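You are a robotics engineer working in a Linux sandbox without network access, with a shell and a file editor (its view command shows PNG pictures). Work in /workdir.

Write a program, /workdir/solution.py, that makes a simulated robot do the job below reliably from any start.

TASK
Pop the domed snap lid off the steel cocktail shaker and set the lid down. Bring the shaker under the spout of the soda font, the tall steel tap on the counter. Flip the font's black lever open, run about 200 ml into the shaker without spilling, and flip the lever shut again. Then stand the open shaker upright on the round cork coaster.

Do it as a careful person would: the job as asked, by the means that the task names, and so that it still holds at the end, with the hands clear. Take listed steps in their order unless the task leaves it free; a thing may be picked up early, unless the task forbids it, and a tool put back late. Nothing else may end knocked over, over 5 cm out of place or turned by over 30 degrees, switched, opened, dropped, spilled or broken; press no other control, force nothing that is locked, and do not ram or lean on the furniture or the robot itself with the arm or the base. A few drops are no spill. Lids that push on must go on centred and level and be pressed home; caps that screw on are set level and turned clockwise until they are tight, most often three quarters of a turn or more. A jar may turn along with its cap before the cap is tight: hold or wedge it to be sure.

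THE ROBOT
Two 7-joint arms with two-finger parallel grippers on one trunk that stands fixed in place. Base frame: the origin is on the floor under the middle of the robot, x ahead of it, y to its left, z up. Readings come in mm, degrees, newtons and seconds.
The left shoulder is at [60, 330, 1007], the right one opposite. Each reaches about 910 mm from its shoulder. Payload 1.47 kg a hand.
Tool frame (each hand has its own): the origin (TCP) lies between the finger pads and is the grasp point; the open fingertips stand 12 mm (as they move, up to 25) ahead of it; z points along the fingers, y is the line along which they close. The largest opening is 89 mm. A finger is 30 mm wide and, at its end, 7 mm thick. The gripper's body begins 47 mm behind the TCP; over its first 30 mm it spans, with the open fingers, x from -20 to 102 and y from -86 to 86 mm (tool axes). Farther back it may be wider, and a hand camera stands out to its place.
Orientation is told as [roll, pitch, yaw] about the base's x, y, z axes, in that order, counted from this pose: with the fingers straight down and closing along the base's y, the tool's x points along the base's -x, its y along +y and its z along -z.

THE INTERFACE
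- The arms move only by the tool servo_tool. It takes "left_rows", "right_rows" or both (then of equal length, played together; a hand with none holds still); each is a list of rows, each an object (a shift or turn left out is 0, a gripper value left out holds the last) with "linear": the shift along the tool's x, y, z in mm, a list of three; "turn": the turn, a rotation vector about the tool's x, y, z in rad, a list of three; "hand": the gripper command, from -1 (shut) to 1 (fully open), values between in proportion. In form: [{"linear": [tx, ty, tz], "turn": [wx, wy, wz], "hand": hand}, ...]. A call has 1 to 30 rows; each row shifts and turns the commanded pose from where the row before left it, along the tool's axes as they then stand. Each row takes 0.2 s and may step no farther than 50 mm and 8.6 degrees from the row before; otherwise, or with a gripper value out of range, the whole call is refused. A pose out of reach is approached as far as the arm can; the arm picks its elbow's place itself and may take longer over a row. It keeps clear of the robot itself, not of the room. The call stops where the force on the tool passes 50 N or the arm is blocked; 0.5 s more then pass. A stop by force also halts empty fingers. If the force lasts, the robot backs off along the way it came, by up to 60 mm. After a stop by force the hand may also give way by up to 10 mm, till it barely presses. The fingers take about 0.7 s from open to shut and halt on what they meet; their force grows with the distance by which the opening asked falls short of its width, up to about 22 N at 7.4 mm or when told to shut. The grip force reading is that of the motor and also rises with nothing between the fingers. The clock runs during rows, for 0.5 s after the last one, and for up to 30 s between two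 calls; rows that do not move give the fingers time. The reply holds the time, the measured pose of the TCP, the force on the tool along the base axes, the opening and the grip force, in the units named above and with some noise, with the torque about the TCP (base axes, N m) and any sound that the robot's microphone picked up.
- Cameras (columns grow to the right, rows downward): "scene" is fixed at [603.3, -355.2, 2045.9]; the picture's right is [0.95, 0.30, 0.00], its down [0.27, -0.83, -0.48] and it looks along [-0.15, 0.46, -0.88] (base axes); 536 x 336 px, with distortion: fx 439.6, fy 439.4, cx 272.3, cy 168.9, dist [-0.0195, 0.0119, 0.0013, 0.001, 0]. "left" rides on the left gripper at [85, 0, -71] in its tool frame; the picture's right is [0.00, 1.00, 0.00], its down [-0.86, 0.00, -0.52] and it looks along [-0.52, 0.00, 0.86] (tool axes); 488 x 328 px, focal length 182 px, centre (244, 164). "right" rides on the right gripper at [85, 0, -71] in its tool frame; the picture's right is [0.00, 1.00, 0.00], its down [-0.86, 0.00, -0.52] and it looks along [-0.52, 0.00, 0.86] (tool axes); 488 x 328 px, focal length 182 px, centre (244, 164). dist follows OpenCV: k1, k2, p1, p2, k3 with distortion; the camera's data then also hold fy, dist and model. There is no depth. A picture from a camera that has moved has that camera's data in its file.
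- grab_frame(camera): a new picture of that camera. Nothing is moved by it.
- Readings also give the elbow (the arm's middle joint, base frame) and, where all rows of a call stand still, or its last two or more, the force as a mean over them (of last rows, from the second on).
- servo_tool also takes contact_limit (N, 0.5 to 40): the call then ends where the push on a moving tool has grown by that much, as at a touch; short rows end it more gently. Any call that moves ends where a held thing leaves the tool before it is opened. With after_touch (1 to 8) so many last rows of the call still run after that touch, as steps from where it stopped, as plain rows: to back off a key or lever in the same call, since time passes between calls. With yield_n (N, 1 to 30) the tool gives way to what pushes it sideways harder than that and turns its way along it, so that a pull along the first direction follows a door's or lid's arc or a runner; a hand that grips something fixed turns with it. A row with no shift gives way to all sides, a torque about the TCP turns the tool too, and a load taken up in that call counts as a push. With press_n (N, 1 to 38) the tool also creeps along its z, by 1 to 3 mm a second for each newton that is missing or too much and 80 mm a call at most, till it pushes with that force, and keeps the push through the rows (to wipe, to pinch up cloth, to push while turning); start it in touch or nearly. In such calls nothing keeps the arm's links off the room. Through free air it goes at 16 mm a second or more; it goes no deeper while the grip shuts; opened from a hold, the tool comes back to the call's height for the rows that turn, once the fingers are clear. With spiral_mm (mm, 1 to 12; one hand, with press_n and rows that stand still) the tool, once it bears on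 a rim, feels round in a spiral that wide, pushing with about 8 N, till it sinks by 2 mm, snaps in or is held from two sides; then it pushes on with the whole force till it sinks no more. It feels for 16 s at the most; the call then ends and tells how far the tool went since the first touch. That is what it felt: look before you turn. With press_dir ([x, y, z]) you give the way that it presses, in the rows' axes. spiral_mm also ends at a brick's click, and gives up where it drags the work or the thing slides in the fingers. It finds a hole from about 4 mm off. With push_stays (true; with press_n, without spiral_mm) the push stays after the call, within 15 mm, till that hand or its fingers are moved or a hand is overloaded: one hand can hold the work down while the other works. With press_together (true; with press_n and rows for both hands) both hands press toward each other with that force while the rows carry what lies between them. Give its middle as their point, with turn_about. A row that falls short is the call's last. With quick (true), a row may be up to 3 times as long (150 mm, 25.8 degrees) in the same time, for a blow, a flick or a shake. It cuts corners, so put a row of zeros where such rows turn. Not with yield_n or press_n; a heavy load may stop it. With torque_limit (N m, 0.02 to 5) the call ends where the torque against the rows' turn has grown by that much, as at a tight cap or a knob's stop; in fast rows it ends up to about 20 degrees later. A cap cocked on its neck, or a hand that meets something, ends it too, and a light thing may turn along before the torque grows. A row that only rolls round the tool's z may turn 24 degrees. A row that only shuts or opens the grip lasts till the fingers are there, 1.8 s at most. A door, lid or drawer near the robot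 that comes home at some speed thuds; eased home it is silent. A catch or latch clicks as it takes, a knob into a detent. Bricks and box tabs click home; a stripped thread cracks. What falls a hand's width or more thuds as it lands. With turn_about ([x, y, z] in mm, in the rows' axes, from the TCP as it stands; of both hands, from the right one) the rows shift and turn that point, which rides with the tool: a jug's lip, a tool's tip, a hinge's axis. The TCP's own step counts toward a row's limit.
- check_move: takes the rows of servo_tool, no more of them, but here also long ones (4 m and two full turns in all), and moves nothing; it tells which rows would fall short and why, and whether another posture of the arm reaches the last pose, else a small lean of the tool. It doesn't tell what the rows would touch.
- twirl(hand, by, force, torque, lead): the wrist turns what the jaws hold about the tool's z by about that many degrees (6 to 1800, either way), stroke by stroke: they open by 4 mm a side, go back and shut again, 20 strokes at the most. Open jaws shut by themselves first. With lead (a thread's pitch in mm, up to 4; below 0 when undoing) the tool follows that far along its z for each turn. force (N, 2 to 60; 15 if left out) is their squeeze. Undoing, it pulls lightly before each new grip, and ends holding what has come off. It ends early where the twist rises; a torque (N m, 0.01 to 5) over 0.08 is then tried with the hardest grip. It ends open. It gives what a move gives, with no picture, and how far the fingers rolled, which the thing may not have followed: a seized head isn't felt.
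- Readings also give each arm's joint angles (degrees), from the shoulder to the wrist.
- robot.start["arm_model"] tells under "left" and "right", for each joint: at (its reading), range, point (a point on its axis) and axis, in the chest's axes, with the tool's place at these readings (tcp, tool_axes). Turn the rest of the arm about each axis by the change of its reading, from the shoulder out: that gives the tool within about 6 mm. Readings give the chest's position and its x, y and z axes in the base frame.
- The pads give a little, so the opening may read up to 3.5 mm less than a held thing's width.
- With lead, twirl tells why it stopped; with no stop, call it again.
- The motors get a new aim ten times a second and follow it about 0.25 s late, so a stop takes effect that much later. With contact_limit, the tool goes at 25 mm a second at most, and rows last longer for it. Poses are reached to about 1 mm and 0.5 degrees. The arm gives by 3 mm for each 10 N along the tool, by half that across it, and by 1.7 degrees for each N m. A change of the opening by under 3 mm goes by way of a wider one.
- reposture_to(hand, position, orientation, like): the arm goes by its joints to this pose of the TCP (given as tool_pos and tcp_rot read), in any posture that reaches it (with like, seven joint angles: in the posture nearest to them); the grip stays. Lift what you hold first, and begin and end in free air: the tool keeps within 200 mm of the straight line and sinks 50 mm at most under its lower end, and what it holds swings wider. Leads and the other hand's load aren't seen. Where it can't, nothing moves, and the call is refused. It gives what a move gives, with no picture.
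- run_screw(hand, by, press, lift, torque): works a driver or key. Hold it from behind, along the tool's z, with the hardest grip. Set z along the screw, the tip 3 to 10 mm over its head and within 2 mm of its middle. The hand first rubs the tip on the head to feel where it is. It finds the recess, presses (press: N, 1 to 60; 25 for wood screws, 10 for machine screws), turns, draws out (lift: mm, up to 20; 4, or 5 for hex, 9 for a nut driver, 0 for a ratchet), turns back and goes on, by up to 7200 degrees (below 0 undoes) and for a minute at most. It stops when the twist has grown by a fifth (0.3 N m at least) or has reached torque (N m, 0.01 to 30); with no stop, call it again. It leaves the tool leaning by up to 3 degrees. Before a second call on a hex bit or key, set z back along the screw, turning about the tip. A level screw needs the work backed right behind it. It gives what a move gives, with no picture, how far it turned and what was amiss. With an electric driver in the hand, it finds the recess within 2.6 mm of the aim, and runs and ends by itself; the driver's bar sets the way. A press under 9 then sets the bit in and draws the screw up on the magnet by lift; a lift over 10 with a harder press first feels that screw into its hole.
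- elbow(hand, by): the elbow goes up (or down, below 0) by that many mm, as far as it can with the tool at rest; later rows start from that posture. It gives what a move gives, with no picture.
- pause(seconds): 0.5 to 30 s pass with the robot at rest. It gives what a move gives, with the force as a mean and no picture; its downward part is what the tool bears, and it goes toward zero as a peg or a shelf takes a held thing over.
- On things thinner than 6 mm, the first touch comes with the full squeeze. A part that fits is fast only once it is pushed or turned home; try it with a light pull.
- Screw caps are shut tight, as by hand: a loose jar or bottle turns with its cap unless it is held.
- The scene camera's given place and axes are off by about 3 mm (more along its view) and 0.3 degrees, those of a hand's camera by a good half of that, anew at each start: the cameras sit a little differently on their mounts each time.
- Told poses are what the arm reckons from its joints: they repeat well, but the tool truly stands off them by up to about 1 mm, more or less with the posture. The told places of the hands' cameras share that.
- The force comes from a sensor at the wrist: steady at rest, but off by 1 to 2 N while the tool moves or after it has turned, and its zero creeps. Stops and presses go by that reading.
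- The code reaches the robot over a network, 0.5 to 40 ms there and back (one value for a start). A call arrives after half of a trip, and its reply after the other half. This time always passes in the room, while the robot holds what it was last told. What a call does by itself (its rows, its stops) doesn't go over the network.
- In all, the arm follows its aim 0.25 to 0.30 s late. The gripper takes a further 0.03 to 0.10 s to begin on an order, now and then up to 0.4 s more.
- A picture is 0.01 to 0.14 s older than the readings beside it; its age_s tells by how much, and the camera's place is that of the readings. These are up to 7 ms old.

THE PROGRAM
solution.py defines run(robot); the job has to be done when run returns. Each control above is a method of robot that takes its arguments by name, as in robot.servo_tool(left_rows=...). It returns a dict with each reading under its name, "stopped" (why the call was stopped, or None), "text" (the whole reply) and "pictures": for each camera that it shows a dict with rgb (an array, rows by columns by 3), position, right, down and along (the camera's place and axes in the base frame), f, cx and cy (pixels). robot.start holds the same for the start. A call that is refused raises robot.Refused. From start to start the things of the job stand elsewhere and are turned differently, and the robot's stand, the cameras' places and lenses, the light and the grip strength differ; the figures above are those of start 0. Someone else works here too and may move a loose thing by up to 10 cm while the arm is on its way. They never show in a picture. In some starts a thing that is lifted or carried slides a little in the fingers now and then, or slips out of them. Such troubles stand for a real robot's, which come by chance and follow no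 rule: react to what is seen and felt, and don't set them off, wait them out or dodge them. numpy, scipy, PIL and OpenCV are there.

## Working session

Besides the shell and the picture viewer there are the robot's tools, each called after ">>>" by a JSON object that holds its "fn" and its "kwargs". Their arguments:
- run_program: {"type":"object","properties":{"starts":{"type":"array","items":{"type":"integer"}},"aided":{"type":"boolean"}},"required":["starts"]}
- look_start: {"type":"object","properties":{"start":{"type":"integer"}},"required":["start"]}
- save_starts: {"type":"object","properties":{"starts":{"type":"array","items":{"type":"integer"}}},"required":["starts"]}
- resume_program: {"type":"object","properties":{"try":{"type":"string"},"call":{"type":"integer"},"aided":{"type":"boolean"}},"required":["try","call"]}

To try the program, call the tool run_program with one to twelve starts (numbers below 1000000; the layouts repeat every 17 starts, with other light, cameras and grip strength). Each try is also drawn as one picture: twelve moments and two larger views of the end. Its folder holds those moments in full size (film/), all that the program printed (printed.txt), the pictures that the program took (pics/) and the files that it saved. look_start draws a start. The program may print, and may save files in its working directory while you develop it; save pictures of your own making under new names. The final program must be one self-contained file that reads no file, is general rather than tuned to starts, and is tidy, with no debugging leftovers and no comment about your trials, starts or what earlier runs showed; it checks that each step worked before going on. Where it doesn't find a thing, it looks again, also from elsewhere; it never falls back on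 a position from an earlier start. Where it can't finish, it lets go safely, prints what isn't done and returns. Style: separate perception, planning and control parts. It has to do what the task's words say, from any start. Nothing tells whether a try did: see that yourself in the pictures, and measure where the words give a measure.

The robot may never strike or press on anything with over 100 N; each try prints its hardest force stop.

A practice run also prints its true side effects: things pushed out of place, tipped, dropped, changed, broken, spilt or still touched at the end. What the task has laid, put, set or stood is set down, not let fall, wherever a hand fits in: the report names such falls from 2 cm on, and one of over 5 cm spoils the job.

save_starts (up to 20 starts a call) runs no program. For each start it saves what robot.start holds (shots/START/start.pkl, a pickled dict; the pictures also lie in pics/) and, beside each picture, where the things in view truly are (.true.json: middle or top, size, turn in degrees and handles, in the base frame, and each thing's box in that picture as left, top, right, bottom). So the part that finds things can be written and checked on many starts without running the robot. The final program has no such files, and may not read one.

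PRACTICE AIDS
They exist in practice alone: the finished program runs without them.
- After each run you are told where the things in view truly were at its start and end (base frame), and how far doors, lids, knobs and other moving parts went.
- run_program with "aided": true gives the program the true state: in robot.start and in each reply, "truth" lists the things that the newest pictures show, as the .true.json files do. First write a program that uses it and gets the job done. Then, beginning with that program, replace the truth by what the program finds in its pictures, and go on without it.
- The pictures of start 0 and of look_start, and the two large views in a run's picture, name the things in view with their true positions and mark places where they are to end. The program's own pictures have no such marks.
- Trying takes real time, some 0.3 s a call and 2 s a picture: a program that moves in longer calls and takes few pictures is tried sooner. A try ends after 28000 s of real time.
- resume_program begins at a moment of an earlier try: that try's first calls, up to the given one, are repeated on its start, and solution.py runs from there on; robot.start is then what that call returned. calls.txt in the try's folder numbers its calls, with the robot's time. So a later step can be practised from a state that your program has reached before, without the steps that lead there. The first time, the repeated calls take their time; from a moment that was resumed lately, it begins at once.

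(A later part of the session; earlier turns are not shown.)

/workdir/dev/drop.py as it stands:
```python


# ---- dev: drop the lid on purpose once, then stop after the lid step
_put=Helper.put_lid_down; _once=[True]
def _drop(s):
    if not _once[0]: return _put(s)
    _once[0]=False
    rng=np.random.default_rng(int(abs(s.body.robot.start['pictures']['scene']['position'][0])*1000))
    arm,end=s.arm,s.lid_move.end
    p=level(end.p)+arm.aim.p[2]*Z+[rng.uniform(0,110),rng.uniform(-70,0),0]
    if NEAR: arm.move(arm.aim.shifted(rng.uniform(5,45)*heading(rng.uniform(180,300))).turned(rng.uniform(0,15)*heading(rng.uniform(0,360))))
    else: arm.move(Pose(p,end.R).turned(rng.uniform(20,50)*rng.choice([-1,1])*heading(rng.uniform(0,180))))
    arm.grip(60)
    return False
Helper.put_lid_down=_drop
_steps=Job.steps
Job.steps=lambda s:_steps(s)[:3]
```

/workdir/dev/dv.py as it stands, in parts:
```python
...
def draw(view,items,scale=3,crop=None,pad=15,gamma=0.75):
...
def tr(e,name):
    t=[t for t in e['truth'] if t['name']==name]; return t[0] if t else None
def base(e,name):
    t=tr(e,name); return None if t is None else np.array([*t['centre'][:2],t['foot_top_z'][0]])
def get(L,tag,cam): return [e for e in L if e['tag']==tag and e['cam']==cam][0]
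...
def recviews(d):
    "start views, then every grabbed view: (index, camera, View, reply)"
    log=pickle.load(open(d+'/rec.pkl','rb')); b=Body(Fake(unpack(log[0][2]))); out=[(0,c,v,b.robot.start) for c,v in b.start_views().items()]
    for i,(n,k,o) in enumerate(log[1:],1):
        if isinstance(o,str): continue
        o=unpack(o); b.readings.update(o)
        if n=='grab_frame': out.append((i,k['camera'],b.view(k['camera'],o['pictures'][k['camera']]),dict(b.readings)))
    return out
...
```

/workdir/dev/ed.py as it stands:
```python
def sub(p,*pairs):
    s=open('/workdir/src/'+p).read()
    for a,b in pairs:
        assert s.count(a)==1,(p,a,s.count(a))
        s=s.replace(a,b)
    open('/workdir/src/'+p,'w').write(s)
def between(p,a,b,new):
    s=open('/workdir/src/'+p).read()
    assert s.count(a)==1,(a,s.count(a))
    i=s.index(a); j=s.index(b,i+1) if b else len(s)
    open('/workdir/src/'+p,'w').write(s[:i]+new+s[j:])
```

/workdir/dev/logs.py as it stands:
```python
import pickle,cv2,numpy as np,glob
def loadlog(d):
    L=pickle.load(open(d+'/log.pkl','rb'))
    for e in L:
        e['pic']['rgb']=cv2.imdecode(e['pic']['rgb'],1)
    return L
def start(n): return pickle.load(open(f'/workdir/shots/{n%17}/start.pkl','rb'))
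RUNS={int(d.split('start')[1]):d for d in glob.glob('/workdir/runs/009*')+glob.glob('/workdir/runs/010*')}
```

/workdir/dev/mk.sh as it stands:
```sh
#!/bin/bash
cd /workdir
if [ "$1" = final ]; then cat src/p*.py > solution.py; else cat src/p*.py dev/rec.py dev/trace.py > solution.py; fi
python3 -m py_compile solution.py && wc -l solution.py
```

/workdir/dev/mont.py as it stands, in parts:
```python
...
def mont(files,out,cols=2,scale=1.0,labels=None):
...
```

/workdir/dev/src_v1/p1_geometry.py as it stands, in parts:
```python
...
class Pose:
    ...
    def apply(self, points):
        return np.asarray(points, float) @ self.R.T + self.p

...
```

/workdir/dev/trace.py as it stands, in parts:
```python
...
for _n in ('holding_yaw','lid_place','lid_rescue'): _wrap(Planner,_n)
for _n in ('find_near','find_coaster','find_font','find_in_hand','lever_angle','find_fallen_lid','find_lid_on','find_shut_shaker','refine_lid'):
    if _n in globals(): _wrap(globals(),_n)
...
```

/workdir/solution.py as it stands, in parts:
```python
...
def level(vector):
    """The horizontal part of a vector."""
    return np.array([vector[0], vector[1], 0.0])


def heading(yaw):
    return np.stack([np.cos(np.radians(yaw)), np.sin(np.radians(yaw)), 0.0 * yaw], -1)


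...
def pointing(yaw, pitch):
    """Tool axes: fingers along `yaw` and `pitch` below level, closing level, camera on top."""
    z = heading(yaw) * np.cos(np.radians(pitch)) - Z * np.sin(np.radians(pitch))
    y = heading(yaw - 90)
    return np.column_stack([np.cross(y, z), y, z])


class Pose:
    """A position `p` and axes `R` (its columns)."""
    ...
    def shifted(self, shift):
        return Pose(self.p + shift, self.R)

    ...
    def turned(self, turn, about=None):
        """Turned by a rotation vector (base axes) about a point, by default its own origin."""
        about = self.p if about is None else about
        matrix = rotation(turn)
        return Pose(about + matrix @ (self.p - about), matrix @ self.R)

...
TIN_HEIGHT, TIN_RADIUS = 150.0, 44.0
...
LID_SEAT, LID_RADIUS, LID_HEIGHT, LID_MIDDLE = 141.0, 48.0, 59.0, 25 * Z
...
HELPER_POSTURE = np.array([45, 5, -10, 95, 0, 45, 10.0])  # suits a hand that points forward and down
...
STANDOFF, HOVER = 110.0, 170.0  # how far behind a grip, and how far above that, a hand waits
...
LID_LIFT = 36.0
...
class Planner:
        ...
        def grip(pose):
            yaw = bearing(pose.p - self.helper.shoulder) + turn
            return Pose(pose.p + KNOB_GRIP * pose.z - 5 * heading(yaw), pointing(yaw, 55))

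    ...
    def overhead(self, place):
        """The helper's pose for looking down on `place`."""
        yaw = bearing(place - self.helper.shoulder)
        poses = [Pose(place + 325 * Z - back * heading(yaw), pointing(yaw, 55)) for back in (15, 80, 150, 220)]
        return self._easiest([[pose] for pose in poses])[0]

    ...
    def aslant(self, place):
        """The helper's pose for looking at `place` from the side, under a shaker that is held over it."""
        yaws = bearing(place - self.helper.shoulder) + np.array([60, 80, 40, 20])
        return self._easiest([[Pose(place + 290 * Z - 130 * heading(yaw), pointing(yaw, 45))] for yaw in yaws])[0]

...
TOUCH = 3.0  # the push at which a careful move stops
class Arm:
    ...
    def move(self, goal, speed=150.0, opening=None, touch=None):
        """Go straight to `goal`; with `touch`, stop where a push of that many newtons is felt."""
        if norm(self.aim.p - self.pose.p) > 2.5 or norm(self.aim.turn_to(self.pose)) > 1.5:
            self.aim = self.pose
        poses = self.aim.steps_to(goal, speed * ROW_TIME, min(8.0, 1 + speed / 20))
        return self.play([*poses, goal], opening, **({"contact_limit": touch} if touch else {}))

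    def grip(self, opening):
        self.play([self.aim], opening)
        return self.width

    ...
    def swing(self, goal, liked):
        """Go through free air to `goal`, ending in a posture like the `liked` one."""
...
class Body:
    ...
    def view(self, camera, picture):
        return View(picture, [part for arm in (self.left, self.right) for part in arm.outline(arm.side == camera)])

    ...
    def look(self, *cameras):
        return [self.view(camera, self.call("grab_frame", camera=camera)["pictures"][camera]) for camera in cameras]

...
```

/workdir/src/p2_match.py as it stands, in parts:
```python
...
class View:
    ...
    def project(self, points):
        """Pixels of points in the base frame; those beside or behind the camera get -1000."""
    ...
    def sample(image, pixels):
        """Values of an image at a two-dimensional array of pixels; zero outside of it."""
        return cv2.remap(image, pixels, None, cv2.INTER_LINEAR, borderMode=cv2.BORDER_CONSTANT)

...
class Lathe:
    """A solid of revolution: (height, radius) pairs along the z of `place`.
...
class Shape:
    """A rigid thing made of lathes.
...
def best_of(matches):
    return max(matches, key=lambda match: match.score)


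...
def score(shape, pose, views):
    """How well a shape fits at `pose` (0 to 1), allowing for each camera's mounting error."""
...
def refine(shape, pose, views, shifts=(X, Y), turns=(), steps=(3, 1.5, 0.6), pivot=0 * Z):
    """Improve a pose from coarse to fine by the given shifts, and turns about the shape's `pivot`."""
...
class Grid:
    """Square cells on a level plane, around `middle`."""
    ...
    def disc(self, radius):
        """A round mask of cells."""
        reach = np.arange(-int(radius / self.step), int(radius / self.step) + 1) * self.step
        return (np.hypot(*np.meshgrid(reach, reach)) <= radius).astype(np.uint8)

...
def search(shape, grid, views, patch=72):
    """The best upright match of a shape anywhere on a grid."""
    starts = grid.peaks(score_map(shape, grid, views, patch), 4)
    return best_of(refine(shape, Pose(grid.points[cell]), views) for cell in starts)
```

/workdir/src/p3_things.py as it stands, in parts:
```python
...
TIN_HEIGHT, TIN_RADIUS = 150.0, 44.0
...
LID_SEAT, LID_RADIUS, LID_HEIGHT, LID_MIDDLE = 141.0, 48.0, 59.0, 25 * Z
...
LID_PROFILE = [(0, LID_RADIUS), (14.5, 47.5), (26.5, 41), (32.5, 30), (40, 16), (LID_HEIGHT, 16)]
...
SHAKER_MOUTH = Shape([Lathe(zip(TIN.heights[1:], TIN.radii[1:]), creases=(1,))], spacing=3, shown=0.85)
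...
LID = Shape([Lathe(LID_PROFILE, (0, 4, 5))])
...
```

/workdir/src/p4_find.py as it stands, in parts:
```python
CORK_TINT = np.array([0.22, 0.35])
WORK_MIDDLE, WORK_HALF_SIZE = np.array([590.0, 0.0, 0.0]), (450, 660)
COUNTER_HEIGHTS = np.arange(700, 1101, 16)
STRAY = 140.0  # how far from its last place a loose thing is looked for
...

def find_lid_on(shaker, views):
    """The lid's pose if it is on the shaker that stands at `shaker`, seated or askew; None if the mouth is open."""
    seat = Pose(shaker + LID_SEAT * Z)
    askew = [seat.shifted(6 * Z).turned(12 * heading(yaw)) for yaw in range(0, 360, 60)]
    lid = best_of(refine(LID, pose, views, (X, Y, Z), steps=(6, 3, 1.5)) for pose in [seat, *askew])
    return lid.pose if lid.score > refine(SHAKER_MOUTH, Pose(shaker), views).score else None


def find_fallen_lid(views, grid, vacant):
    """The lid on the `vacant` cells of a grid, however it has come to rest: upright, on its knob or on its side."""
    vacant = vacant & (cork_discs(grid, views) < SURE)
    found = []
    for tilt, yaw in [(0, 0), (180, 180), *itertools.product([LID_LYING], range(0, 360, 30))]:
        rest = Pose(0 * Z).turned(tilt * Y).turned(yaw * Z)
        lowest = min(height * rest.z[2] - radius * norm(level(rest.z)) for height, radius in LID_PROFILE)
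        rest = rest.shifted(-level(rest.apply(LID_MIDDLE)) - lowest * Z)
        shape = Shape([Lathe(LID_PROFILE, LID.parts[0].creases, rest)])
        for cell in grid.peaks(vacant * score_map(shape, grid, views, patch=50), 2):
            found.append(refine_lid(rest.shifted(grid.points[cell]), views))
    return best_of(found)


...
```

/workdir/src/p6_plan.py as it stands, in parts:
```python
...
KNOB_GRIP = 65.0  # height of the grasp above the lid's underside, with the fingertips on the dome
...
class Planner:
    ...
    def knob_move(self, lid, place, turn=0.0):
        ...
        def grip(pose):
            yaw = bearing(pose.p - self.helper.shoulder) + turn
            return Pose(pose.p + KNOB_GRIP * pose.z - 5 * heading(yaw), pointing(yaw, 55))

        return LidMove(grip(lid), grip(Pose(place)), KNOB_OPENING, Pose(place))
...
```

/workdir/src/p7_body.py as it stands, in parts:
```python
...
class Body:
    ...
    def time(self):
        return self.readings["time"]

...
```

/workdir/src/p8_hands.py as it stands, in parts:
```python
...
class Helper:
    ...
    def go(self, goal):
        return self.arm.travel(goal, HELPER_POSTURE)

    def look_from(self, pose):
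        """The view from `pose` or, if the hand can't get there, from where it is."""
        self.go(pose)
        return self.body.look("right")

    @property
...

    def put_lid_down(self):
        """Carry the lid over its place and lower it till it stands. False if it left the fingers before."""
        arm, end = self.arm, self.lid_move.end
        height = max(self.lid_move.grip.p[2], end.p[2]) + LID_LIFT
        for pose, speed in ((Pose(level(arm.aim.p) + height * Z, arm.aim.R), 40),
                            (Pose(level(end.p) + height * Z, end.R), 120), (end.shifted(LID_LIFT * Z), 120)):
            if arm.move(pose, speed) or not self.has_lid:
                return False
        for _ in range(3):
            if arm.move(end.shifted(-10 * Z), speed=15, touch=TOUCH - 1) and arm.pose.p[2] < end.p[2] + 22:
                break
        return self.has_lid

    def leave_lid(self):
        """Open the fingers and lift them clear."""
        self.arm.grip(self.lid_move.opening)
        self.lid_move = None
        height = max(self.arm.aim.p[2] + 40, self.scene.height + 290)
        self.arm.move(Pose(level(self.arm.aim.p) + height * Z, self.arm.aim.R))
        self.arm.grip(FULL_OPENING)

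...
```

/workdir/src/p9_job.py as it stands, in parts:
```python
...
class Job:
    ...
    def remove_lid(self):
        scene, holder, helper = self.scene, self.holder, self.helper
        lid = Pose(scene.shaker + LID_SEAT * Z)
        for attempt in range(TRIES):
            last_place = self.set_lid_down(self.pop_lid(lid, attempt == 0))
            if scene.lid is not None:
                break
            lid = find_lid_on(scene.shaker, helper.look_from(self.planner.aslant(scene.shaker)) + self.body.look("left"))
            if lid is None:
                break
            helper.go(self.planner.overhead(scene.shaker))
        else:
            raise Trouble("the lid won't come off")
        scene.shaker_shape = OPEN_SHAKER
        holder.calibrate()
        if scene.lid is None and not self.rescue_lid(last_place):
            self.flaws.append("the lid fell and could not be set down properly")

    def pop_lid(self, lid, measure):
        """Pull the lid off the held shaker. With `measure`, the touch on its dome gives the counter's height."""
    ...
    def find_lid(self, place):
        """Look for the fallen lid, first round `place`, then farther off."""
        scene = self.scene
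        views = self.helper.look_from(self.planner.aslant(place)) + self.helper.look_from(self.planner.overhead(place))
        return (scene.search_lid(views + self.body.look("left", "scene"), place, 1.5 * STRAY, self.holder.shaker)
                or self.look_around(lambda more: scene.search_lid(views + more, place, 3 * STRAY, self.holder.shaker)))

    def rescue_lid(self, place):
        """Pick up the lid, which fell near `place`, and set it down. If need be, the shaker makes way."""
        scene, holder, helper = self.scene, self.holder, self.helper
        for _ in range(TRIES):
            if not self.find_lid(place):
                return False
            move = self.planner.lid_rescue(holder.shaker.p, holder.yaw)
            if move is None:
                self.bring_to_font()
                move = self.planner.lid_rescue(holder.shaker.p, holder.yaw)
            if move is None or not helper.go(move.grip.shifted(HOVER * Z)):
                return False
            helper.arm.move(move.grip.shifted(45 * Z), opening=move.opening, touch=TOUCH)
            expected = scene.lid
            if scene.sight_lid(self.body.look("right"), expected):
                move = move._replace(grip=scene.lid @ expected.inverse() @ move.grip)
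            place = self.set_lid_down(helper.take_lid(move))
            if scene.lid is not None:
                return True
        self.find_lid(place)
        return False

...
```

```bash
cd /workdir; cat > /tmp/e.py <<'EOF'
exec(open('/workdir/dev/ed.py').read())
between('p8_hands.py','    def put_lid_down','    def leave_lid','''    def put_lid_down(self):
        """Carry the lid towards its place and lower it till it stands. False if it left the fingers before."""
        arm, end = self.arm, self.lid_move.end
        height = max(self.lid_move.grip.p[2], end.p[2]) + LID_LIFT
        for pose, speed in ((Pose(level(arm.aim.p) + height * Z, arm.aim.R), 40),
                            (Pose(level(end.p) + height * Z, end.R), 120), (end.shifted(LID_LIFT * Z), 120)):
            if arm.move(pose, speed) or not self.has_lid:
                break
        lowest = Pose(level(arm.aim.p) + (end.p[2] - 10) * Z, arm.aim.R)
        for _ in range(3):
            if not self.has_lid or (arm.move(lowest, speed=15, touch=TOUCH - 1) and arm.pose.p[2] < end.p[2] + 22):
                break
        return self.has_lid

''')
sub('p9_job.py',("if move is None or not helper.go(move.grip.shifted(HOVER * Z)):","if move is None or not helper.arm.swing(move.grip.shifted(HOVER * Z), HELPER_POSTURE):"))
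EOF
python3 /tmp/e.py
cat > dev/near.py <<'EOF'


# ---- dev: collect lid-on pictures
def _collect(s):
    scene,holder,helper=s.scene,s.holder,s.helper
    rng=np.random.default_rng(int(abs(s.body.robot.start['pictures']['scene']['position'][0])*1000))
    def shots(tag):
        helper.look_from(s.planner.aslant(scene.shaker)); s.body.look('left','scene'); helper.look_from(s.planner.overhead(scene.shaker))
        print(tag,len(s.body.robot.log)-1)
    shots('on')
    if s.pop_lid(Pose(scene.shaker + LID_SEAT * Z),True):
        arm=helper.arm
        arm.move(arm.aim.shifted(rng.uniform(0,35)*heading(rng.uniform(180,300))).turned(rng.uniform(0,15)*heading(rng.uniform(0,360))))
    helper.leave_lid()
    shots('dropped')
_steps=Job.steps
Job.steps=lambda s:_steps(s)[:2]+[('x',lambda:_collect(s))]
EOF
dev/mk.sh; cat dev/near.py >> solution.py
```

```text
1645 solution.py
```

>>> {"fn": "run_program", "kwargs": {"starts": [0,1,2,3,5,6,9,14], "aided": true}}

```text
start 0: the program ran to its end; ended at 61 s after 45 calls; force stops 0; side effects: shaker is still touched; picture: runs/021_start0/film.png
truly, at the start (base frame, mm): cocktail shaker middle [360.0, 170.0, 975.0], turned -90.0 degrees; coaster middle [330.0, -30.0, 903.0], turned -90.0 degrees; shaker lid middle [360.0, 170.0, 1069.0], turned -90.0 degrees; guest card middle [470.0, -100.0, 900.0], turned 17.0 degrees
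truly, at the end (base frame, mm): cocktail shaker middle [359.0, 169.0, 975.0], turned -90.0 degrees; coaster middle [330.0, -30.0, 903.0], turned -90.0 degrees; shaker lid middle [281.0, 120.0, 932.0], turned -38.0 degrees; guest card middle [480.0, 100.0, 900.0], turned -1.0 degrees; muddler middle [485.0, 300.0, 914.0], turned -82.0 degrees; guest card middle [500.0, 0.0, 900.0], turned 8.0 degrees; guest card middle [470.0, -100.0, 900.0], turned 17.0 degrees; yellow-banded cup middle [490.0, 450.0, 941.0], turned -90.0 degrees; drip tray grate middle [710.0, -20.0, 911.0], turned -90.0 degrees; soda font drip tray middle [710.0, -20.0, 909.0], turned -90.0 degrees; green-banded cup middle [515.0, 570.0, 941.0], turned -90.0 degrees
truly, parts that move: soda font lever turns from 0 (shut) to 40 (open) degrees: 0 at the start, 0 to 0 on the way, 0 at the end; syrup pump slides from 0 (shut) to 20 (open) mm: -0 at the start, -0 to -0 on the way, -0 at the end
on 31
dropped 45
The filled shaker stands on the coaster.

start 1: the program ran to its end; ended at 59 s after 45 calls; force stops 0; side effects: shaker is still touched; picture: runs/021_start1/film.png
truly, at the start (base frame, mm): cocktail shaker middle [360.0, 120.0, 975.0], turned -90.0 degrees; coaster middle [330.0, -80.0, 903.0], turned -90.0 degrees; shaker lid middle [360.0, 120.0, 1069.0], turned -90.0 degrees; yellow-banded cup middle [490.0, 400.0, 941.0], turned -90.0 degrees; muddler middle [485.0, 250.0, 914.0], turned -82.0 degrees; green-banded cup middle [515.0, 520.0, 941.0], turned -90.0 degrees; guest card middle [470.0, -150.0, 900.0], turned 17.0 degrees; lid middle [840.0, 330.0, 1118.0], turned -98.0 degrees; blue-banded cup middle [630.0, 580.0, 941.0], turned -90.0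 degrees; syrup pump middle [811.0, 150.0, 1115.0], slid to -0.0 (shut 0.0, open 20.0); guest card middle [480.0, 50.0, 900.0], turned -1.0 degrees; lid middle [840.0, 460.0, 1129.0], turned -85.0 degrees; red-banded cup middle [500.0, 650.0, 941.0], turned -90.0 degrees
truly, at the end (base frame, mm): cocktail shaker middle [359.0, 119.0, 975.0], turned -91.0 degrees; coaster middle [330.0, -80.0, 903.0], turned -90.0 degrees; guest card middle [480.0, 50.0, 900.0], turned -1.0 degrees; shaker lid middle [459.0, -18.0, 932.0], turned -169.0 degrees; muddler middle [485.0, 250.0, 914.0], turned -82.0 degrees; guest card middle [520.0, -74.0, 900.0], turned 13.0 degrees; guest card middle [470.0, -150.0, 900.0], turned 17.0 degrees; yellow-banded cup middle [490.0, 400.0, 941.0], turned -90.0 degrees; drip tray grate middle [710.0, -70.0, 911.0], turned -90.0 degrees; soda font drip tray middle [710.0, -70.0, 909.0], turned -90.0 degrees; green-banded cup middle [515.0, 520.0, 941.0], turned -90.0 degrees
truly, parts that move: syrup pump slides from 0 (shut) to 20 (open) mm: -0 at the start, -0 to -0 on the way, -0 at the end; soda font lever turns from 0 (shut) to 40 (open) degrees: 0 at the start, 0 to 0 on the way, 0 at the end
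on 31
dropped 45
The filled shaker stands on the coaster.

start 2: the program ran to its end; ended at 60 s after 45 calls; force stops 0; side effects: shaker is still touched; picture: runs/021_start2/film.png
truly, at the start (base frame, mm): cocktail shaker middle [360.0, 70.0, 975.0], turned -90.0 degrees; coaster middle [330.0, -130.0, 903.0], turned -90.0 degrees; shaker lid middle [360.0, 70.0, 1069.0], turned -90.0 degrees; yellow-banded cup middle [490.0, 350.0, 941.0], turned -90.0 degrees; green-banded cup middle [515.0, 470.0, 941.0], turned -90.0 degrees; muddler middle [485.0, 200.0, 914.0], turned -82.0 degrees; red-banded cup middle [500.0, 600.0, 941.0], turned -90.0 degrees
truly, at the end (base frame, mm): cocktail shaker middle [362.0, 68.0, 975.0], turned -89.0 degrees; coaster middle [330.0, -130.0, 903.0], turned -90.0 degrees; guest card middle [466.0, -14.0, 900.0], turned -1.0 degrees; shaker lid middle [527.0, 50.0, 931.0], turned 123.0 degrees; muddler middle [485.0, 201.0, 914.0], turned -82.0 degrees; guest card middle [500.0, -100.0, 900.0], turned 8.0 degrees; guest card middle [470.0, -200.0, 900.0], turned 17.0 degrees; yellow-banded cup middle [490.0, 350.0, 941.0], turned -90.0 degrees; drip tray grate middle [710.0, -120.0, 911.0], turned -90.0 degrees; soda font drip tray middle [710.0, -120.0, 909.0], turned -90.0 degrees; green-banded cup middle [515.0, 470.0, 941.0], turned -90.0 degrees
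truly, parts that move: soda font lever turns from 0 (shut) to 40 (open) degrees: 0 at the start, 0 to 0 on the way, 0 at the end; syrup pump slides from 0 (shut) to 20 (open) mm: -0 at the start, -0 to -0 on the way, -0 at the end
on 31
dropped 45
The filled shaker stands on the coaster.

start 3: the program ran to its end; ended at 61 s after 45 calls; force stops 0; side effects: shaker is still touched; picture: runs/021_start3/film.png
truly, at the start (base frame, mm): cocktail shaker middle [360.0, 170.0, 975.0], turned -90.0 degrees; coaster middle [330.0, -30.0, 903.0], turned -90.0 degrees; shaker lid middle [360.0, 170.0, 1069.0], turned -90.0 degrees; yellow-banded cup middle [490.0, 450.0, 941.0], turned -90.0 degrees; muddler middle [485.0, 300.0, 914.0], turned -82.0 degrees; green-banded cup middle [515.0, 570.0, 941.0], turned -90.0 degrees; guest card middle [470.0, -100.0, 900.0], turned 17.0 degrees; guest card middle [480.0, 100.0, 900.0], turned -1.0 degrees
truly, at the end (base frame, mm): cocktail shaker middle [360.0, 170.0, 975.0], turned -90.0 degrees; coaster middle [330.0, -30.0, 903.0], turned -90.0 degrees; guest card middle [480.0, 100.0, 900.0], turned -1.0 degrees; muddler middle [485.0, 300.0, 914.0], turned -82.0 degrees; guest card middle [500.0, 0.0, 900.0], turned 8.0 degrees; guest card middle [470.0, -100.0, 900.0], turned 17.0 degrees; yellow-banded cup middle [490.0, 450.0, 941.0], turned -90.0 degrees; shaker lid middle [275.0, -174.0, 929.0], turned -115.0 degrees; drip tray grate middle [710.0, -20.0, 911.0], turned -90.0 degrees; soda font drip tray middle [710.0, -20.0, 909.0], turned -90.0 degrees; green-banded cup middle [515.0, 570.0, 941.0], turned -90.0 degrees
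truly, parts that move: soda font lever turns from 0 (shut) to 40 (open) degrees: 0 at the start, 0 to 0 on the way, 0 at the end; syrup pump slides from 0 (shut) to 20 (open) mm: -0 at the start, -0 to -0 on the way, -0 at the end
on 31
dropped 45
The filled shaker stands on the coaster.

start 5: the program ran to its end; ended at 60 s after 45 calls; force stops 0; side effects: shaker is still touched; picture: runs/021_start5/film.png
truly, at the start (base frame, mm): cocktail shaker middle [360.0, 70.0, 975.0], turned -90.0 degrees; coaster middle [330.0, -130.0, 903.0], turned -90.0 degrees; yellow-banded cup middle [490.0, 350.0, 941.0], turned -90.0 degrees; shaker lid middle [360.0, 70.0, 1069.0], turned -90.0 degrees; green-banded cup middle [515.0, 470.0, 941.0], turned -90.0 degrees; muddler middle [485.0, 200.0, 914.0], turned -82.0 degrees; red-banded cup middle [500.0, 600.0, 941.0], turned -90.0 degrees; blue-banded cup middle [630.0, 530.0, 941.0], turned -90.0 degrees; lid middle [840.0, 280.0, 1118.0], turned -98.0 degrees; lid middle [840.0, 410.0, 1129.0], turned -85.0 degrees
truly, at the end (base frame, mm): cocktail shaker middle [360.0, 70.0, 975.0], turned -89.0 degrees; coaster middle [330.0, -130.0, 903.0], turned -90.0 degrees; shaker lid middle [283.0, 35.0, 931.0], turned -64.0 degrees; guest card middle [480.0, 0.0, 900.0], turned -1.0 degrees; muddler middle [485.0, 200.0, 914.0], turned -82.0 degrees; guest card middle [500.0, -100.0, 900.0], turned 8.0 degrees; guest card middle [470.0, -200.0, 900.0], turned 17.0 degrees; yellow-banded cup middle [490.0, 350.0, 941.0], turned -90.0 degrees; drip tray grate middle [710.0, -120.0, 911.0], turned -90.0 degrees; soda font drip tray middle [710.0, -120.0, 909.0], turned -90.0 degrees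; green-banded cup middle [515.0, 470.0, 941.0], turned -90.0 degrees
truly, parts that move: soda font lever turns from 0 (shut) to 40 (open) degrees: 0 at the start, 0 to 0 on the way, 0 at the end; syrup pump slides from 0 (shut) to 20 (open) mm: -0 at the start, -0 to -0 on the way, -0 at the end
on 31
dropped 45
The filled shaker stands on the coaster.

start 6: the program ran to its end; ended at 61 s after 45 calls; force stops 0; side effects: shaker is still touched; picture: runs/021_start6/film.png
truly, at the start (base frame, mm): cocktail shaker middle [360.0, 20.0, 975.0], turned -90.0 degrees; coaster middle [330.0, -180.0, 903.0], turned -90.0 degrees; yellow-banded cup middle [490.0, 300.0, 941.0], turned -90.0 degrees; shaker lid middle [360.0, 20.0, 1069.0], turned -90.0 degrees; green-banded cup middle [515.0, 420.0, 941.0], turned -90.0 degrees; muddler middle [485.0, 150.0, 914.0], turned -82.0 degrees; red-banded cup middle [500.0, 550.0, 941.0], turned -90.0 degrees; blue-banded cup middle [630.0, 480.0, 941.0], turned -90.0 degrees
truly, at the end (base frame, mm): cocktail shaker middle [358.0, 19.0, 975.0], turned -92.0 degrees; coaster middle [330.0, -180.0, 903.0], turned -90.0 degrees; shaker lid middle [326.0, 14.0, 1073.0], turned -82.0 degrees; guest card middle [480.0, -50.0, 900.0], turned -1.0 degrees; muddler middle [485.0, 150.0, 914.0], turned -82.0 degrees; guest card middle [500.0, -150.0, 900.0], turned 8.0 degrees; guest card middle [470.0, -250.0, 900.0], turned 17.0 degrees; yellow-banded cup middle [490.0, 300.0, 941.0], turned -90.0 degrees; drip tray grate middle [710.0, -170.0, 911.0], turned -90.0 degrees; soda font drip tray middle [710.0, -170.0, 909.0], turned -90.0 degrees; green-banded cup middle [515.0, 420.0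, 941.0], turned -90.0 degrees
truly, parts that move: soda font lever turns from 0 (shut) to 40 (open) degrees: 0 at the start, 0 to 0 on the way, 0 at the end; syrup pump slides from 0 (shut) to 20 (open) mm: -0 at the start, -0 to -0 on the way, -0 at the end
on 31
dropped 45
The filled shaker stands on the coaster.

start 9: the program ran to its end; ended at 61 s after 45 calls; force stops 0; side effects: shaker is still touched; picture: runs/021_start9/film.png
truly, at the start (base frame, mm): cocktail shaker middle [360.0, 70.0, 975.0], turned -90.0 degrees; coaster middle [330.0, -130.0, 903.0], turned -90.0 degrees; yellow-banded cup middle [490.0, 350.0, 941.0], turned -90.0 degrees; shaker lid middle [360.0, 70.0, 1069.0], turned -90.0 degrees; green-banded cup middle [515.0, 470.0, 941.0], turned -90.0 degrees; muddler middle [485.0, 200.0, 914.0], turned -82.0 degrees; guest card middle [470.0, -200.0, 900.0], turned 17.0 degrees; red-banded cup middle [500.0, 600.0, 941.0], turned -90.0 degrees; blue-banded cup middle [630.0, 530.0, 941.0], turned -90.0 degrees; lid middle [840.0, 280.0, 1118.0], turned -98.0 degrees; lid middle [840.0, 410.0, 1129.0], turned -85.0 degrees; guest card middle [500.0, -100.0, 900.0], turned 8.0 degrees
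truly, at the end (base frame, mm): cocktail shaker middle [360.0, 70.0, 975.0], turned -90.0 degrees; coaster middle [330.0, -130.0, 903.0], turned -90.0 degrees; shaker lid middle [233.0, 7.0, 929.0], turned -22.0 degrees; guest card middle [480.0, 0.0, 900.0], turned -1.0 degrees; muddler middle [485.0, 200.0, 914.0], turned -82.0 degrees; guest card middle [500.0, -100.0, 900.0], turned 8.0 degrees; guest card middle [470.0, -200.0, 900.0], turned 17.0 degrees; yellow-banded cup middle [490.0, 350.0, 941.0], turned -90.0 degrees; drip tray grate middle [710.0, -120.0, 911.0], turned -90.0 degrees; soda font drip tray middle [710.0, -120.0, 909.0], turned -90.0 degrees; green-banded cup middle [515.0, 470.0, 941.0], turned -90.0 degrees
truly, parts that move: soda font lever turns from 0 (shut) to 40 (open) degrees: 0 at the start, 0 to 0 on the way, 0 at the end; syrup pump slides from 0 (shut) to 20 (open) mm: -0 at the start, -0 to -0 on the way, -0 at the end
on 31
dropped 45
The filled shaker stands on the coaster.

start 14: the program ran to its end; ended at 62 s after 45 calls; force stops 0; side effects: shaker is still touched; picture: runs/021_start14/film.png
truly, at the start (base frame, mm): cocktail shaker middle [360.0, 120.0, 975.0], turned -90.0 degrees; coaster middle [330.0, -80.0, 903.0], turned -90.0 degrees; shaker lid middle [360.0, 120.0, 1069.0], turned -90.0 degrees; yellow-banded cup middle [490.0, 400.0, 941.0], turned -90.0 degrees; muddler middle [485.0, 250.0, 914.0], turned -82.0 degrees; green-banded cup middle [515.0, 520.0, 941.0], turned -90.0 degrees
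truly, at the end (base frame, mm): cocktail shaker middle [359.0, 119.0, 975.0], turned -90.0 degrees; coaster middle [330.0, -80.0, 903.0], turned -90.0 degrees; shaker lid middle [344.0, 115.0, 1075.0], turned -91.0 degrees; guest card middle [480.0, 50.0, 900.0], turned -1.0 degrees; muddler middle [485.0, 250.0, 914.0], turned -82.0 degrees; guest card middle [500.0, -50.0, 900.0], turned 8.0 degrees; guest card middle [470.0, -150.0, 900.0], turned 17.0 degrees; yellow-banded cup middle [490.0, 400.0, 941.0], turned -90.0 degrees; drip tray grate middle [710.0, -70.0, 911.0], turned -90.0 degrees; soda font drip tray middle [710.0, -70.0, 909.0], turned -90.0 degrees; green-banded cup middle [515.0, 520.0, 941.0], turned -90.0 degrees
truly, parts that move: soda font lever turns from 0 (shut) to 40 (open) degrees: 0 at the start, 0 to 0 on the way, 0 at the end; syrup pump slides from 0 (shut) to 20 (open) mm: -0 at the start, -0 to -0 on the way, -0 at the end
on 31
dropped 45
The filled shaker stands on the coaster.
```

```bash
cd /workdir; cat > dev/w15.py <<'EOF'
exec(open('/workdir/dev/dv.py').read())
np.set_printoptions(suppress=True,precision=2,linewidth=200); ims=[]
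KNOB=Shape([Lathe(LID_PROFILE[2:],(2,3))],spacing=3)
for d in sys.argv[1:]:
    R=recviews(d)
    for k in (31,45):
        rs=[r for r in R if r[0]<=k][-4:]
        V=[r[2] for r in rs]; o=rs[-1][3]; s=base(o,'cocktail shaker'); l=tr(o,'shaker lid')
        seat = Pose(s + LID_SEAT * Z)
        askew = [seat.shifted(6 * Z).turned(12 * heading(yaw)) for yaw in range(0, 360, 60)]
        out=f"{d[-7:]} {k} {l and np.array(l['centre'])-s} {l and l.get('tilt')}"
        for W in ([V[0]],[V[0],V[3]],[V[0],V[1]]):
            lid = best_of(refine(LID, pose, W, (X, Y, Z), steps=(6, 3, 1.5)) for pose in [seat, *askew]); m=refine(SHAKER_MOUTH,Pose(s),W)
            out+=f" | {lid.pose.apply(28*Z)-s} lid {lid.score:.2f} knob {score(KNOB,lid.pose,W):.2f} mouth {m.score:.2f}"
            if len(W)==1: ims.append(draw(V[0],[(LID,lid.pose)],crop=(240,240),pad=25))
        print(out)
mont(ims[:16],'view/m.png',4,1)
EOF
python3 dev/w15.py runs/021*
```

```text
_start0 31 [  0.   0. 170.] 0 | [-15.54   8.91 145.89] lid 0.57 knob 0.23 mouth 0.43 | [ -1.5   0.  166. ] lid 0.65 knob 0.46 mouth 0.44 | [ -0.96  -1.41 156.39] lid 0.42 knob 0.35 mouth 0.31
_start0 45 [-78. -49.  32.] 125 | [ 27.54 -15.09 163.89] lid 0.43 knob 0.29 mouth 0.27 | [  4.5   6.  170.5] lid 0.49 knob 0.36 mouth 0.33 | [ -4.5   -1.68 186.39] lid 0.34 knob 0.05 mouth 0.32
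_start1 31 [  0.   0. 170.] 0 | [-12.54   8.91 151.89] lid 0.61 knob 0.28 mouth 0.45 | [ -1.5   0.  164.5] lid 0.68 knob 0.53 mouth 0.46 | [ -8.04   7.41 148.89] lid 0.55 knob 0.42 mouth 0.40
_start1 45 [ 100. -137.   32.] 125 | [ 33.  -18.  173.5] lid 0.48 knob 0.29 mouth 0.22 | [  4.5   6.  169. ] lid 0.53 knob 0.41 mouth 0.32 | [  8.46 -17.91 168.39] lid 0.36 knob 0.09 mouth 0.38
start14 31 [  0.  -1. 170.] 0 | [-17.04  11.91 141.39] lid 0.55 knob 0.26 mouth 0.42 | [ -1.5   0.  163. ] lid 0.62 knob 0.47 mouth 0.43 | [ -6.   -1.5 158.5] lid 0.45 knob 0.30 mouth 0.31
start14 45 [-15.  -4. 175.] 14 | [-28.5   14.82 126.39] lid 0.47 knob 0.14 mouth 0.38 | [-17.04  -2.91 168.39] lid 0.46 knob 0.33 mouth 0.40 | [ -6.   -1.5 181. ] lid 0.42 knob 0.12 mouth 0.14
_start2 31 [  0.   0. 170.] 0 | [ -9.   13.5 139. ] lid 0.57 knob 0.30 mouth 0.42 | [  3.    1.5 164.5] lid 0.62 knob 0.50 mouth 0.41 | [ -3.    13.32 150.39] lid 0.43 knob 0.32 mouth 0.34
_start2 45 [165. -18.  31.] 125 | [ -5.04  17.91 145.89] lid 0.36 knob 0.14 mouth 0.23 | [  8.04   5.91 145.89] lid 0.43 knob 0.35 mouth 0.30 | [ 12.96 -16.41 168.39] lid 0.30 knob 0.06 mouth 0.37
_start3 31 [  0.   0. 170.] 0 | [-14.04   8.91 148.89] lid 0.51 knob 0.21 mouth 0.37 | [ -1.5   0.  167.5] lid 0.63 knob 0.47 mouth 0.39 | [  5.04   1.41 162.39] lid 0.45 knob 0.44 mouth 0.24
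_start3 45 [ -85. -344.   29.] 0 | [ 31.5 -19.5 185.5] lid 0.39 knob 0.18 mouth 0.22 | [  3.   6. 175.] lid 0.45 knob 0.39 mouth 0.34 | [ 32.04 -22.41 180.39] lid 0.31 knob 0.14 mouth 0.29
_start5 31 [  0.   0. 169.] 0 | [ -5.46   7.59 144.39] lid 0.51 knob 0.30 mouth 0.35 | [  0.   0. 163.] lid 0.66 knob 0.54 mouth 0.41 | [  3.    -5.82 180.39] lid 0.46 knob 0.16 mouth 0.30
_start5 45 [-77. -35.  31.] 125 | [ 35.04 -16.59 186.39] lid 0.37 knob 0.15 mouth 0.13 | [  2.04  -0.09 133.89] lid 0.47 knob 0.43 mouth 0.24 | [ 16.5  -13.68 175.89] lid 0.31 knob 0.09 mouth 0.33
_start6 31 [  0.   0. 169.] 0 | [-10.5   13.32 144.39] lid 0.60 knob 0.18 mouth 0.45 | [ -1.5  -1.5 169. ] lid 0.61 knob 0.54 mouth 0.44 | [ -3.     7.32 160.89] lid 0.49 knob 0.24 mouth 0.34
_start6 45 [-32.  -5. 173.] 19 | [-21.96   2.91 171.39] lid 0.45 knob 0.20 mouth 0.22 | [-20.46  -3.09 171.39] lid 0.45 knob 0.26 mouth 0.37 | [  0.54   2.91 186.39] lid 0.38 knob 0.01 mouth 0.13
_start9 31 [  0.   0. 169.] 0 | [ -6.96   7.59 144.39] lid 0.52 knob 0.33 mouth 0.37 | [  0.    0.  167.5] lid 0.64 knob 0.53 mouth 0.41 | [-12.54   6.09 157.89] lid 0.48 knob 0.40 mouth 0.30
_start9 45 [-127.  -63.   29.] 180 | [ 31.5 -22.5 184. ] lid 0.46 knob 0.26 mouth 0.20 | [  4.5   6.  175. ] lid 0.51 knob 0.40 mouth 0.33 | [ 30.  -24.  188.5] lid 0.31 knob 0.16 mouth 0.28
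```

View /workdir/view/m.png

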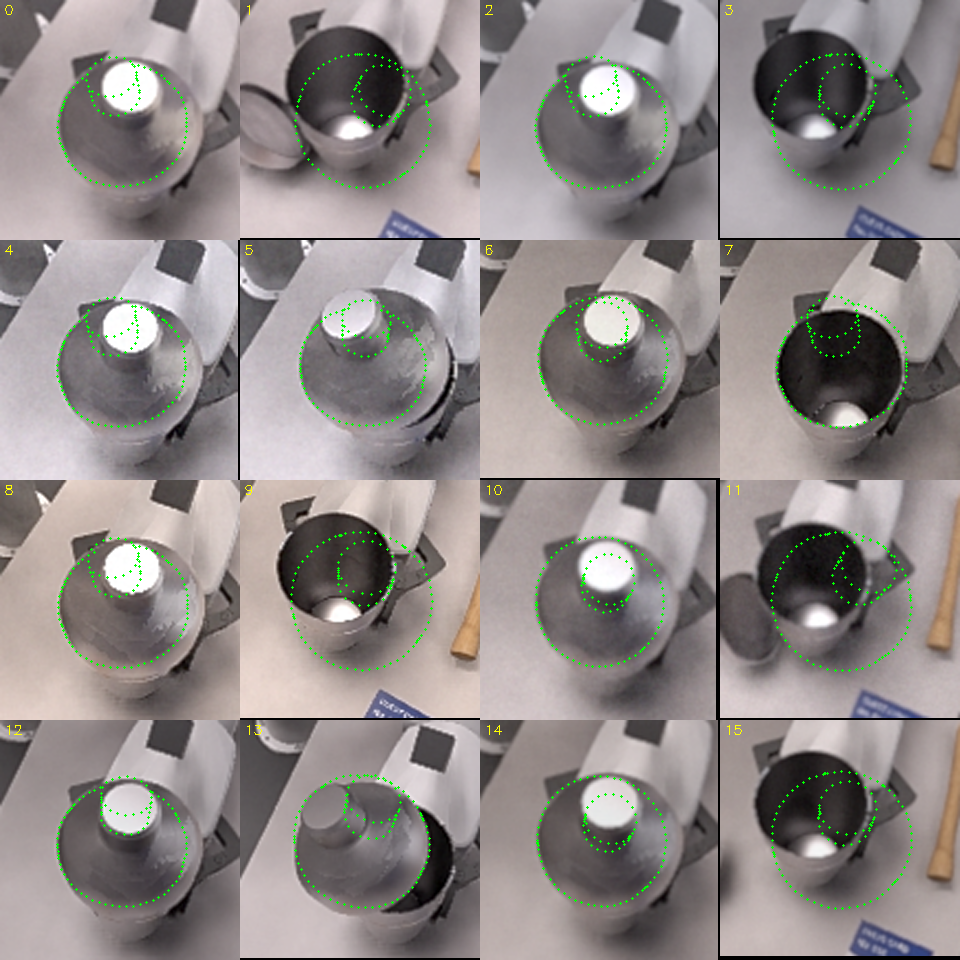

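```bash
cd /workdir; cat > dev/w16.py <<'EOF'
exec(open('/workdir/dev/dv.py').read())
import re,time
np.set_printoptions(suppress=True,precision=2,linewidth=200); ims=[]
def dark(s,v):
    g=Grid(s+TIN_HEIGHT*Z,36,4); m=g.disc(36)>0
    b=v.sample(v.tint,v.project(g.points))[...,2][m]
    return np.percentile(b,[10,30,50,70])
def lid_on(s,views):
    seat=Pose(s+LID_SEAT*Z)
    askew=[seat.shifted(6*Z+off*heading(yaw)).turned(tilt*heading(yaw+90)) for yaw in range(0,360,45) for off,tilt in ((8,12),(22,19))]
    st=sorted((refine(LID,p,views,(X,Y,Z),steps=(3,1.5)) for p in [seat,*askew]),key=lambda m:-m.score)
    return best_of(refine(LID,m.pose,views,(X,Y,Z),(X,Y),steps=(2,1),pivot=LID_MIDDLE) for m in st[:2])
for d in sys.argv[1:]:
    R=recviews(d)
    if '021' in d:
      for k in (31,45):
        rs=[r for r in R if r[0]<=k][-4:]
        V=[r[2] for r in rs]; o=rs[-1][3]; s=base(o,'cocktail shaker'); l=tr(o,'shaker lid')
        out=f"{d[-7:]} {k} {l and np.array(l['centre'])-s} {l and l.get('tilt')} {dark(s,V[0])} {dark(s,V[3])}"
        if l['centre'][2]>1000:
            t=time.time(); m=lid_on(s,[V[0],V[3]]); out+=f" {m.pose.apply(28*Z)-s} {m.pose.z} {m.score:.2f} {time.time()-t:.1f}s"
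            if k==45: ims+=[draw(v,[(LID,m.pose)],crop=(300,300),pad=25) for v in (V[0],V[3])]
        print(out)
    else:
        ks=[int(re.search(r'#(\d+)-',l).group(1)) for l in open(d+'/trace.txt') if 'find_lid_on' in l][:1]
        R={i:(v,o) for i,c,v,o in R}
        for k in ks: print(d,dark(base(R[k][1],'cocktail shaker'),R[k-1][0]))
mont(ims[:16],'view/m.png',4,1)
EOF
python3 dev/w16.py runs/021* runs/020*
```

```text
_start0 31 [  0.   0. 170.] 0 [-1.14 -0.95 -0.87 -0.36] [-1.09 -0.96 -0.69 -0.17] [ -1.4   -0.05 163.98] [ 0.03 -0.02  1.  ] 0.71 0.5s
_start0 45 [-78. -49.  32.] 125 [-2.48 -1.93 -1.59 -1.39] [-1.74 -1.6  -1.48 -1.25]
_start1 31 [  0.   0. 170.] 0 [-1.09 -0.9  -0.75 -0.36] [-1.03 -0.88 -0.67 -0.14] [ -1.45  -0.05 164.49] [ 0.02 -0.02  1.  ] 0.71 0.4s
_start1 45 [ 100. -137.   32.] 125 [-2.17 -1.84 -1.63 -1.44] [-1.75 -1.57 -1.47 -1.25]
start14 31 [  0.  -1. 170.] 0 [-1.13 -0.91 -0.76 -0.4 ] [-1.04 -0.87 -0.72 -0.21] [ -1.4   -0.05 162.98] [ 0.03 -0.02  1.  ] 0.68 0.5s
start14 45 [-15.  -4. 175.] 14 [-1.05 -0.9  -0.82 -0.56] [-1.19 -0.95 -0.6  -0.31] [-16.82  -3.15 169.35] [-0.21 -0.05  0.98] 0.54 0.5s
_start2 31 [  0.   0. 170.] 0 [-1.18 -0.96 -0.79 -0.61] [-1.   -0.85 -0.69 -0.2 ] [  3.05   2.4  166.48] [ 0.02 -0.03  1.  ] 0.63 0.5s
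_start2 45 [165. -18.  31.] 125 [-2.46 -2.31 -2.12 -1.83] [-1.86 -1.64 -1.52 -1.32]
_start3 31 [  0.   0. 170.] 0 [-1.1  -0.91 -0.78 -0.37] [-1.   -0.87 -0.64 -0.15] [ -1.45  -0.05 166.49] [ 0.02 -0.02  1.  ] 0.67 0.5s
_start3 45 [ -85. -344.   29.] 0 [-2.03 -1.71 -1.58 -1.47] [-1.74 -1.56 -1.43 -1.27]
_start5 31 [  0.   0. 169.] 0 [-1.11 -0.87 -0.68 -0.31] [-1.04 -0.85 -0.67 -0.19] [ -1.13   0.13 163.08] [ 0.03 -0.03  1.  ] 0.69 0.6s
_start5 45 [-77. -35.  31.] 125 [-2.52 -2.4  -2.26 -1.94] [-1.76 -1.63 -1.46 -1.17]
_start6 31 [  0.   0. 169.] 0 [-1.17 -0.92 -0.69 -0.28] [-1.07 -0.91 -0.66 -0.22] [ -2.45  -0.6  165.98] [ 0.02 -0.03  1.  ] 0.64 0.6s
_start6 45 [-32.  -5. 173.] 19 [-2.2  -0.92 -0.73 -0.55] [-2.44 -1.2  -0.85 -0.63] [-32.63  -6.13 172.07] [-0.33 -0.05  0.94] 0.59 0.5s
_start9 31 [  0.   0. 169.] 0 [-1.19 -0.98 -0.79 -0.42] [-1.08 -0.92 -0.77 -0.25] [ -0.9    0.9  168.47] [ 0.03 -0.03  1.  ] 0.67 0.5s
_start9 45 [-127.  -63.   29.] 180 [-2.25 -2.04 -1.9  -1.69] [-1.78 -1.63 -1.5  -1.23]
runs/020_start20 [-2.6  -2.21 -1.94 -1.75]
runs/020_start22 [-2.06 -1.59 -1.48 -1.3 ]
runs/020_start23 [-2.44 -2.25 -2.07 -1.9 ]
runs/020_start25 [-2.61 -2.03 -1.64 -1.43]
runs/020_start28 [-2.13 -2.01 -1.87 -1.74]
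runs/020_start29 [-2.21 -1.99 -1.75 -1.61]
```

View /workdir/view/m.png

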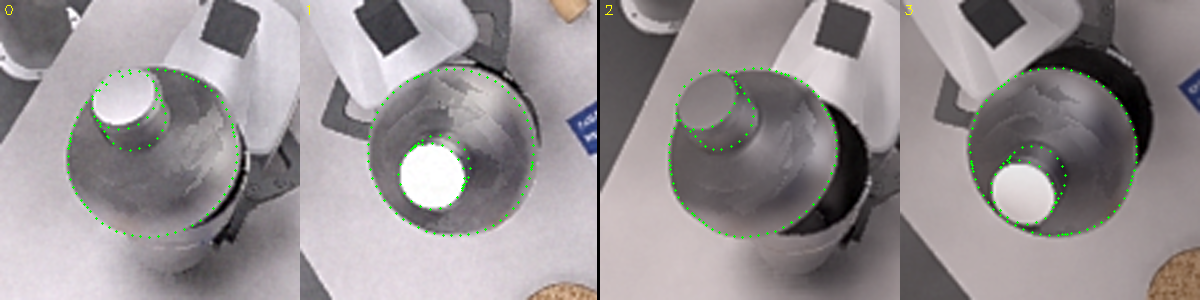

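```bash
cd /workdir; cat > /tmp/e.py <<'EOF'
exec(open('/workdir/dev/ed.py').read())
between('p4_find.py','def find_lid_on','def find_fallen_lid','''def mouth_is_open(shaker, views):
    """Whether views from above look into the shaker at `shaker`: its inside is much darker than its lid."""
    mouth = Grid(shaker + TIN_HEIGHT * Z, TIN_RADIUS - 8, 4)
    inside = mouth.disc(TIN_RADIUS - 8) > 0
    return np.median([view.sample(view.tint, view.project(mouth.points))[inside, 2] for view in views]) < DARK


def find_lid_on(shaker, views):
    """The lid on the shaker that stands at `shaker`, seated or askew."""
    seat = Pose(shaker + LID_SEAT * Z)
    askew = [seat.shifted(6 * Z + off * heading(yaw)).turned(tilt * heading(yaw + 90))
             for yaw in range(0, 360, 45) for off, tilt in ((8, 12), (22, 19))]
    starts = sorted((refine(LID, pose, views, (X, Y, Z), steps=(3, 1.5)) for pose in [seat, *askew]),
                    key=lambda match: -match.score)
    return best_of(refine(LID, start.pose, views, (X, Y, Z), (X, Y), (2, 1), LID_MIDDLE) for start in starts[:2])


''')
sub('p4_find.py',("CORK_TINT = np.array([0.22, 0.35])\n","CORK_TINT = np.array([0.22, 0.35])\nDARK = -1.15  # log brightness that tells the shaker's inside from its outside\n"))
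sub('p6_plan.py',("            return Pose(pose.p + KNOB_GRIP * pose.z - 5 * heading(yaw), pointing(yaw, 55))\n",
"""            upright = Pose(pose.p + KNOB_GRIP * Z - 5 * heading(yaw), pointing(yaw, 55))
            return upright.turned(np.degrees(np.cross(Z, pose.z)), pose.p)
"""))
sub('p8_hands.py',('''    def look_from(self, pose):
        """The view from `pose` or, if the hand can't get there, from where it is."""
        self.go(pose)
        return self.body.look("right")
''','''    def look_from(self, *poses):
        """The views from these poses or, if the hand can't get there, from where it is."""
        views = []
        for pose in poses:
            self.go(pose)
            views += self.body.look("right")
        return views

    def look_over(self, place):
        """Views of `place` from the side and from above."""
        return self.look_from(self.planner.aslant(place), self.planner.overhead(place))
'''))
sub('p9_job.py',('''            lid = find_lid_on(scene.shaker, helper.look_from(self.planner.aslant(scene.shaker)) + self.body.look("left"))
            if lid is None:
                break
            helper.go(self.planner.overhead(scene.shaker))
''','''            views = helper.look_over(scene.shaker)
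            if mouth_is_open(scene.shaker, views):
                break
            lid = find_lid_on(scene.shaker, views).pose
'''),('''self.helper.look_from(self.planner.aslant(place)) + self.helper.look_from(self.planner.overhead(place))''','self.helper.look_over(place)'))
EOF
python3 /tmp/e.py
sed -i "s/'find_lid_on',/'find_lid_on','mouth_is_open',/" dev/trace.py
sed -i "s/rng.uniform(5,45)\*heading(rng.uniform(180,300))).turned(rng.uniform(0,15)\*heading(rng.uniform(0,360))))/rng.uniform(0,35)*heading(rng.uniform(180,300))).turned(rng.uniform(0,15)*heading(rng.uniform(0,360))))/; s/^    p=level(end.p).*/    if not NEAR: p=level(end.p)+arm.aim.p[2]*Z+[rng.uniform(0,110),rng.uniform(-70,0),0]/; s/^Job.steps=lambda s:_steps(s)\[:3\]/Job.steps=lambda s:_steps(s)[:STEPS]/" dev/drop.py
dev/mk.sh; (cat dev/drop.py; echo "NEAR=True; STEPS=6") >> solution.py
```

```text
1663 solution.py
```

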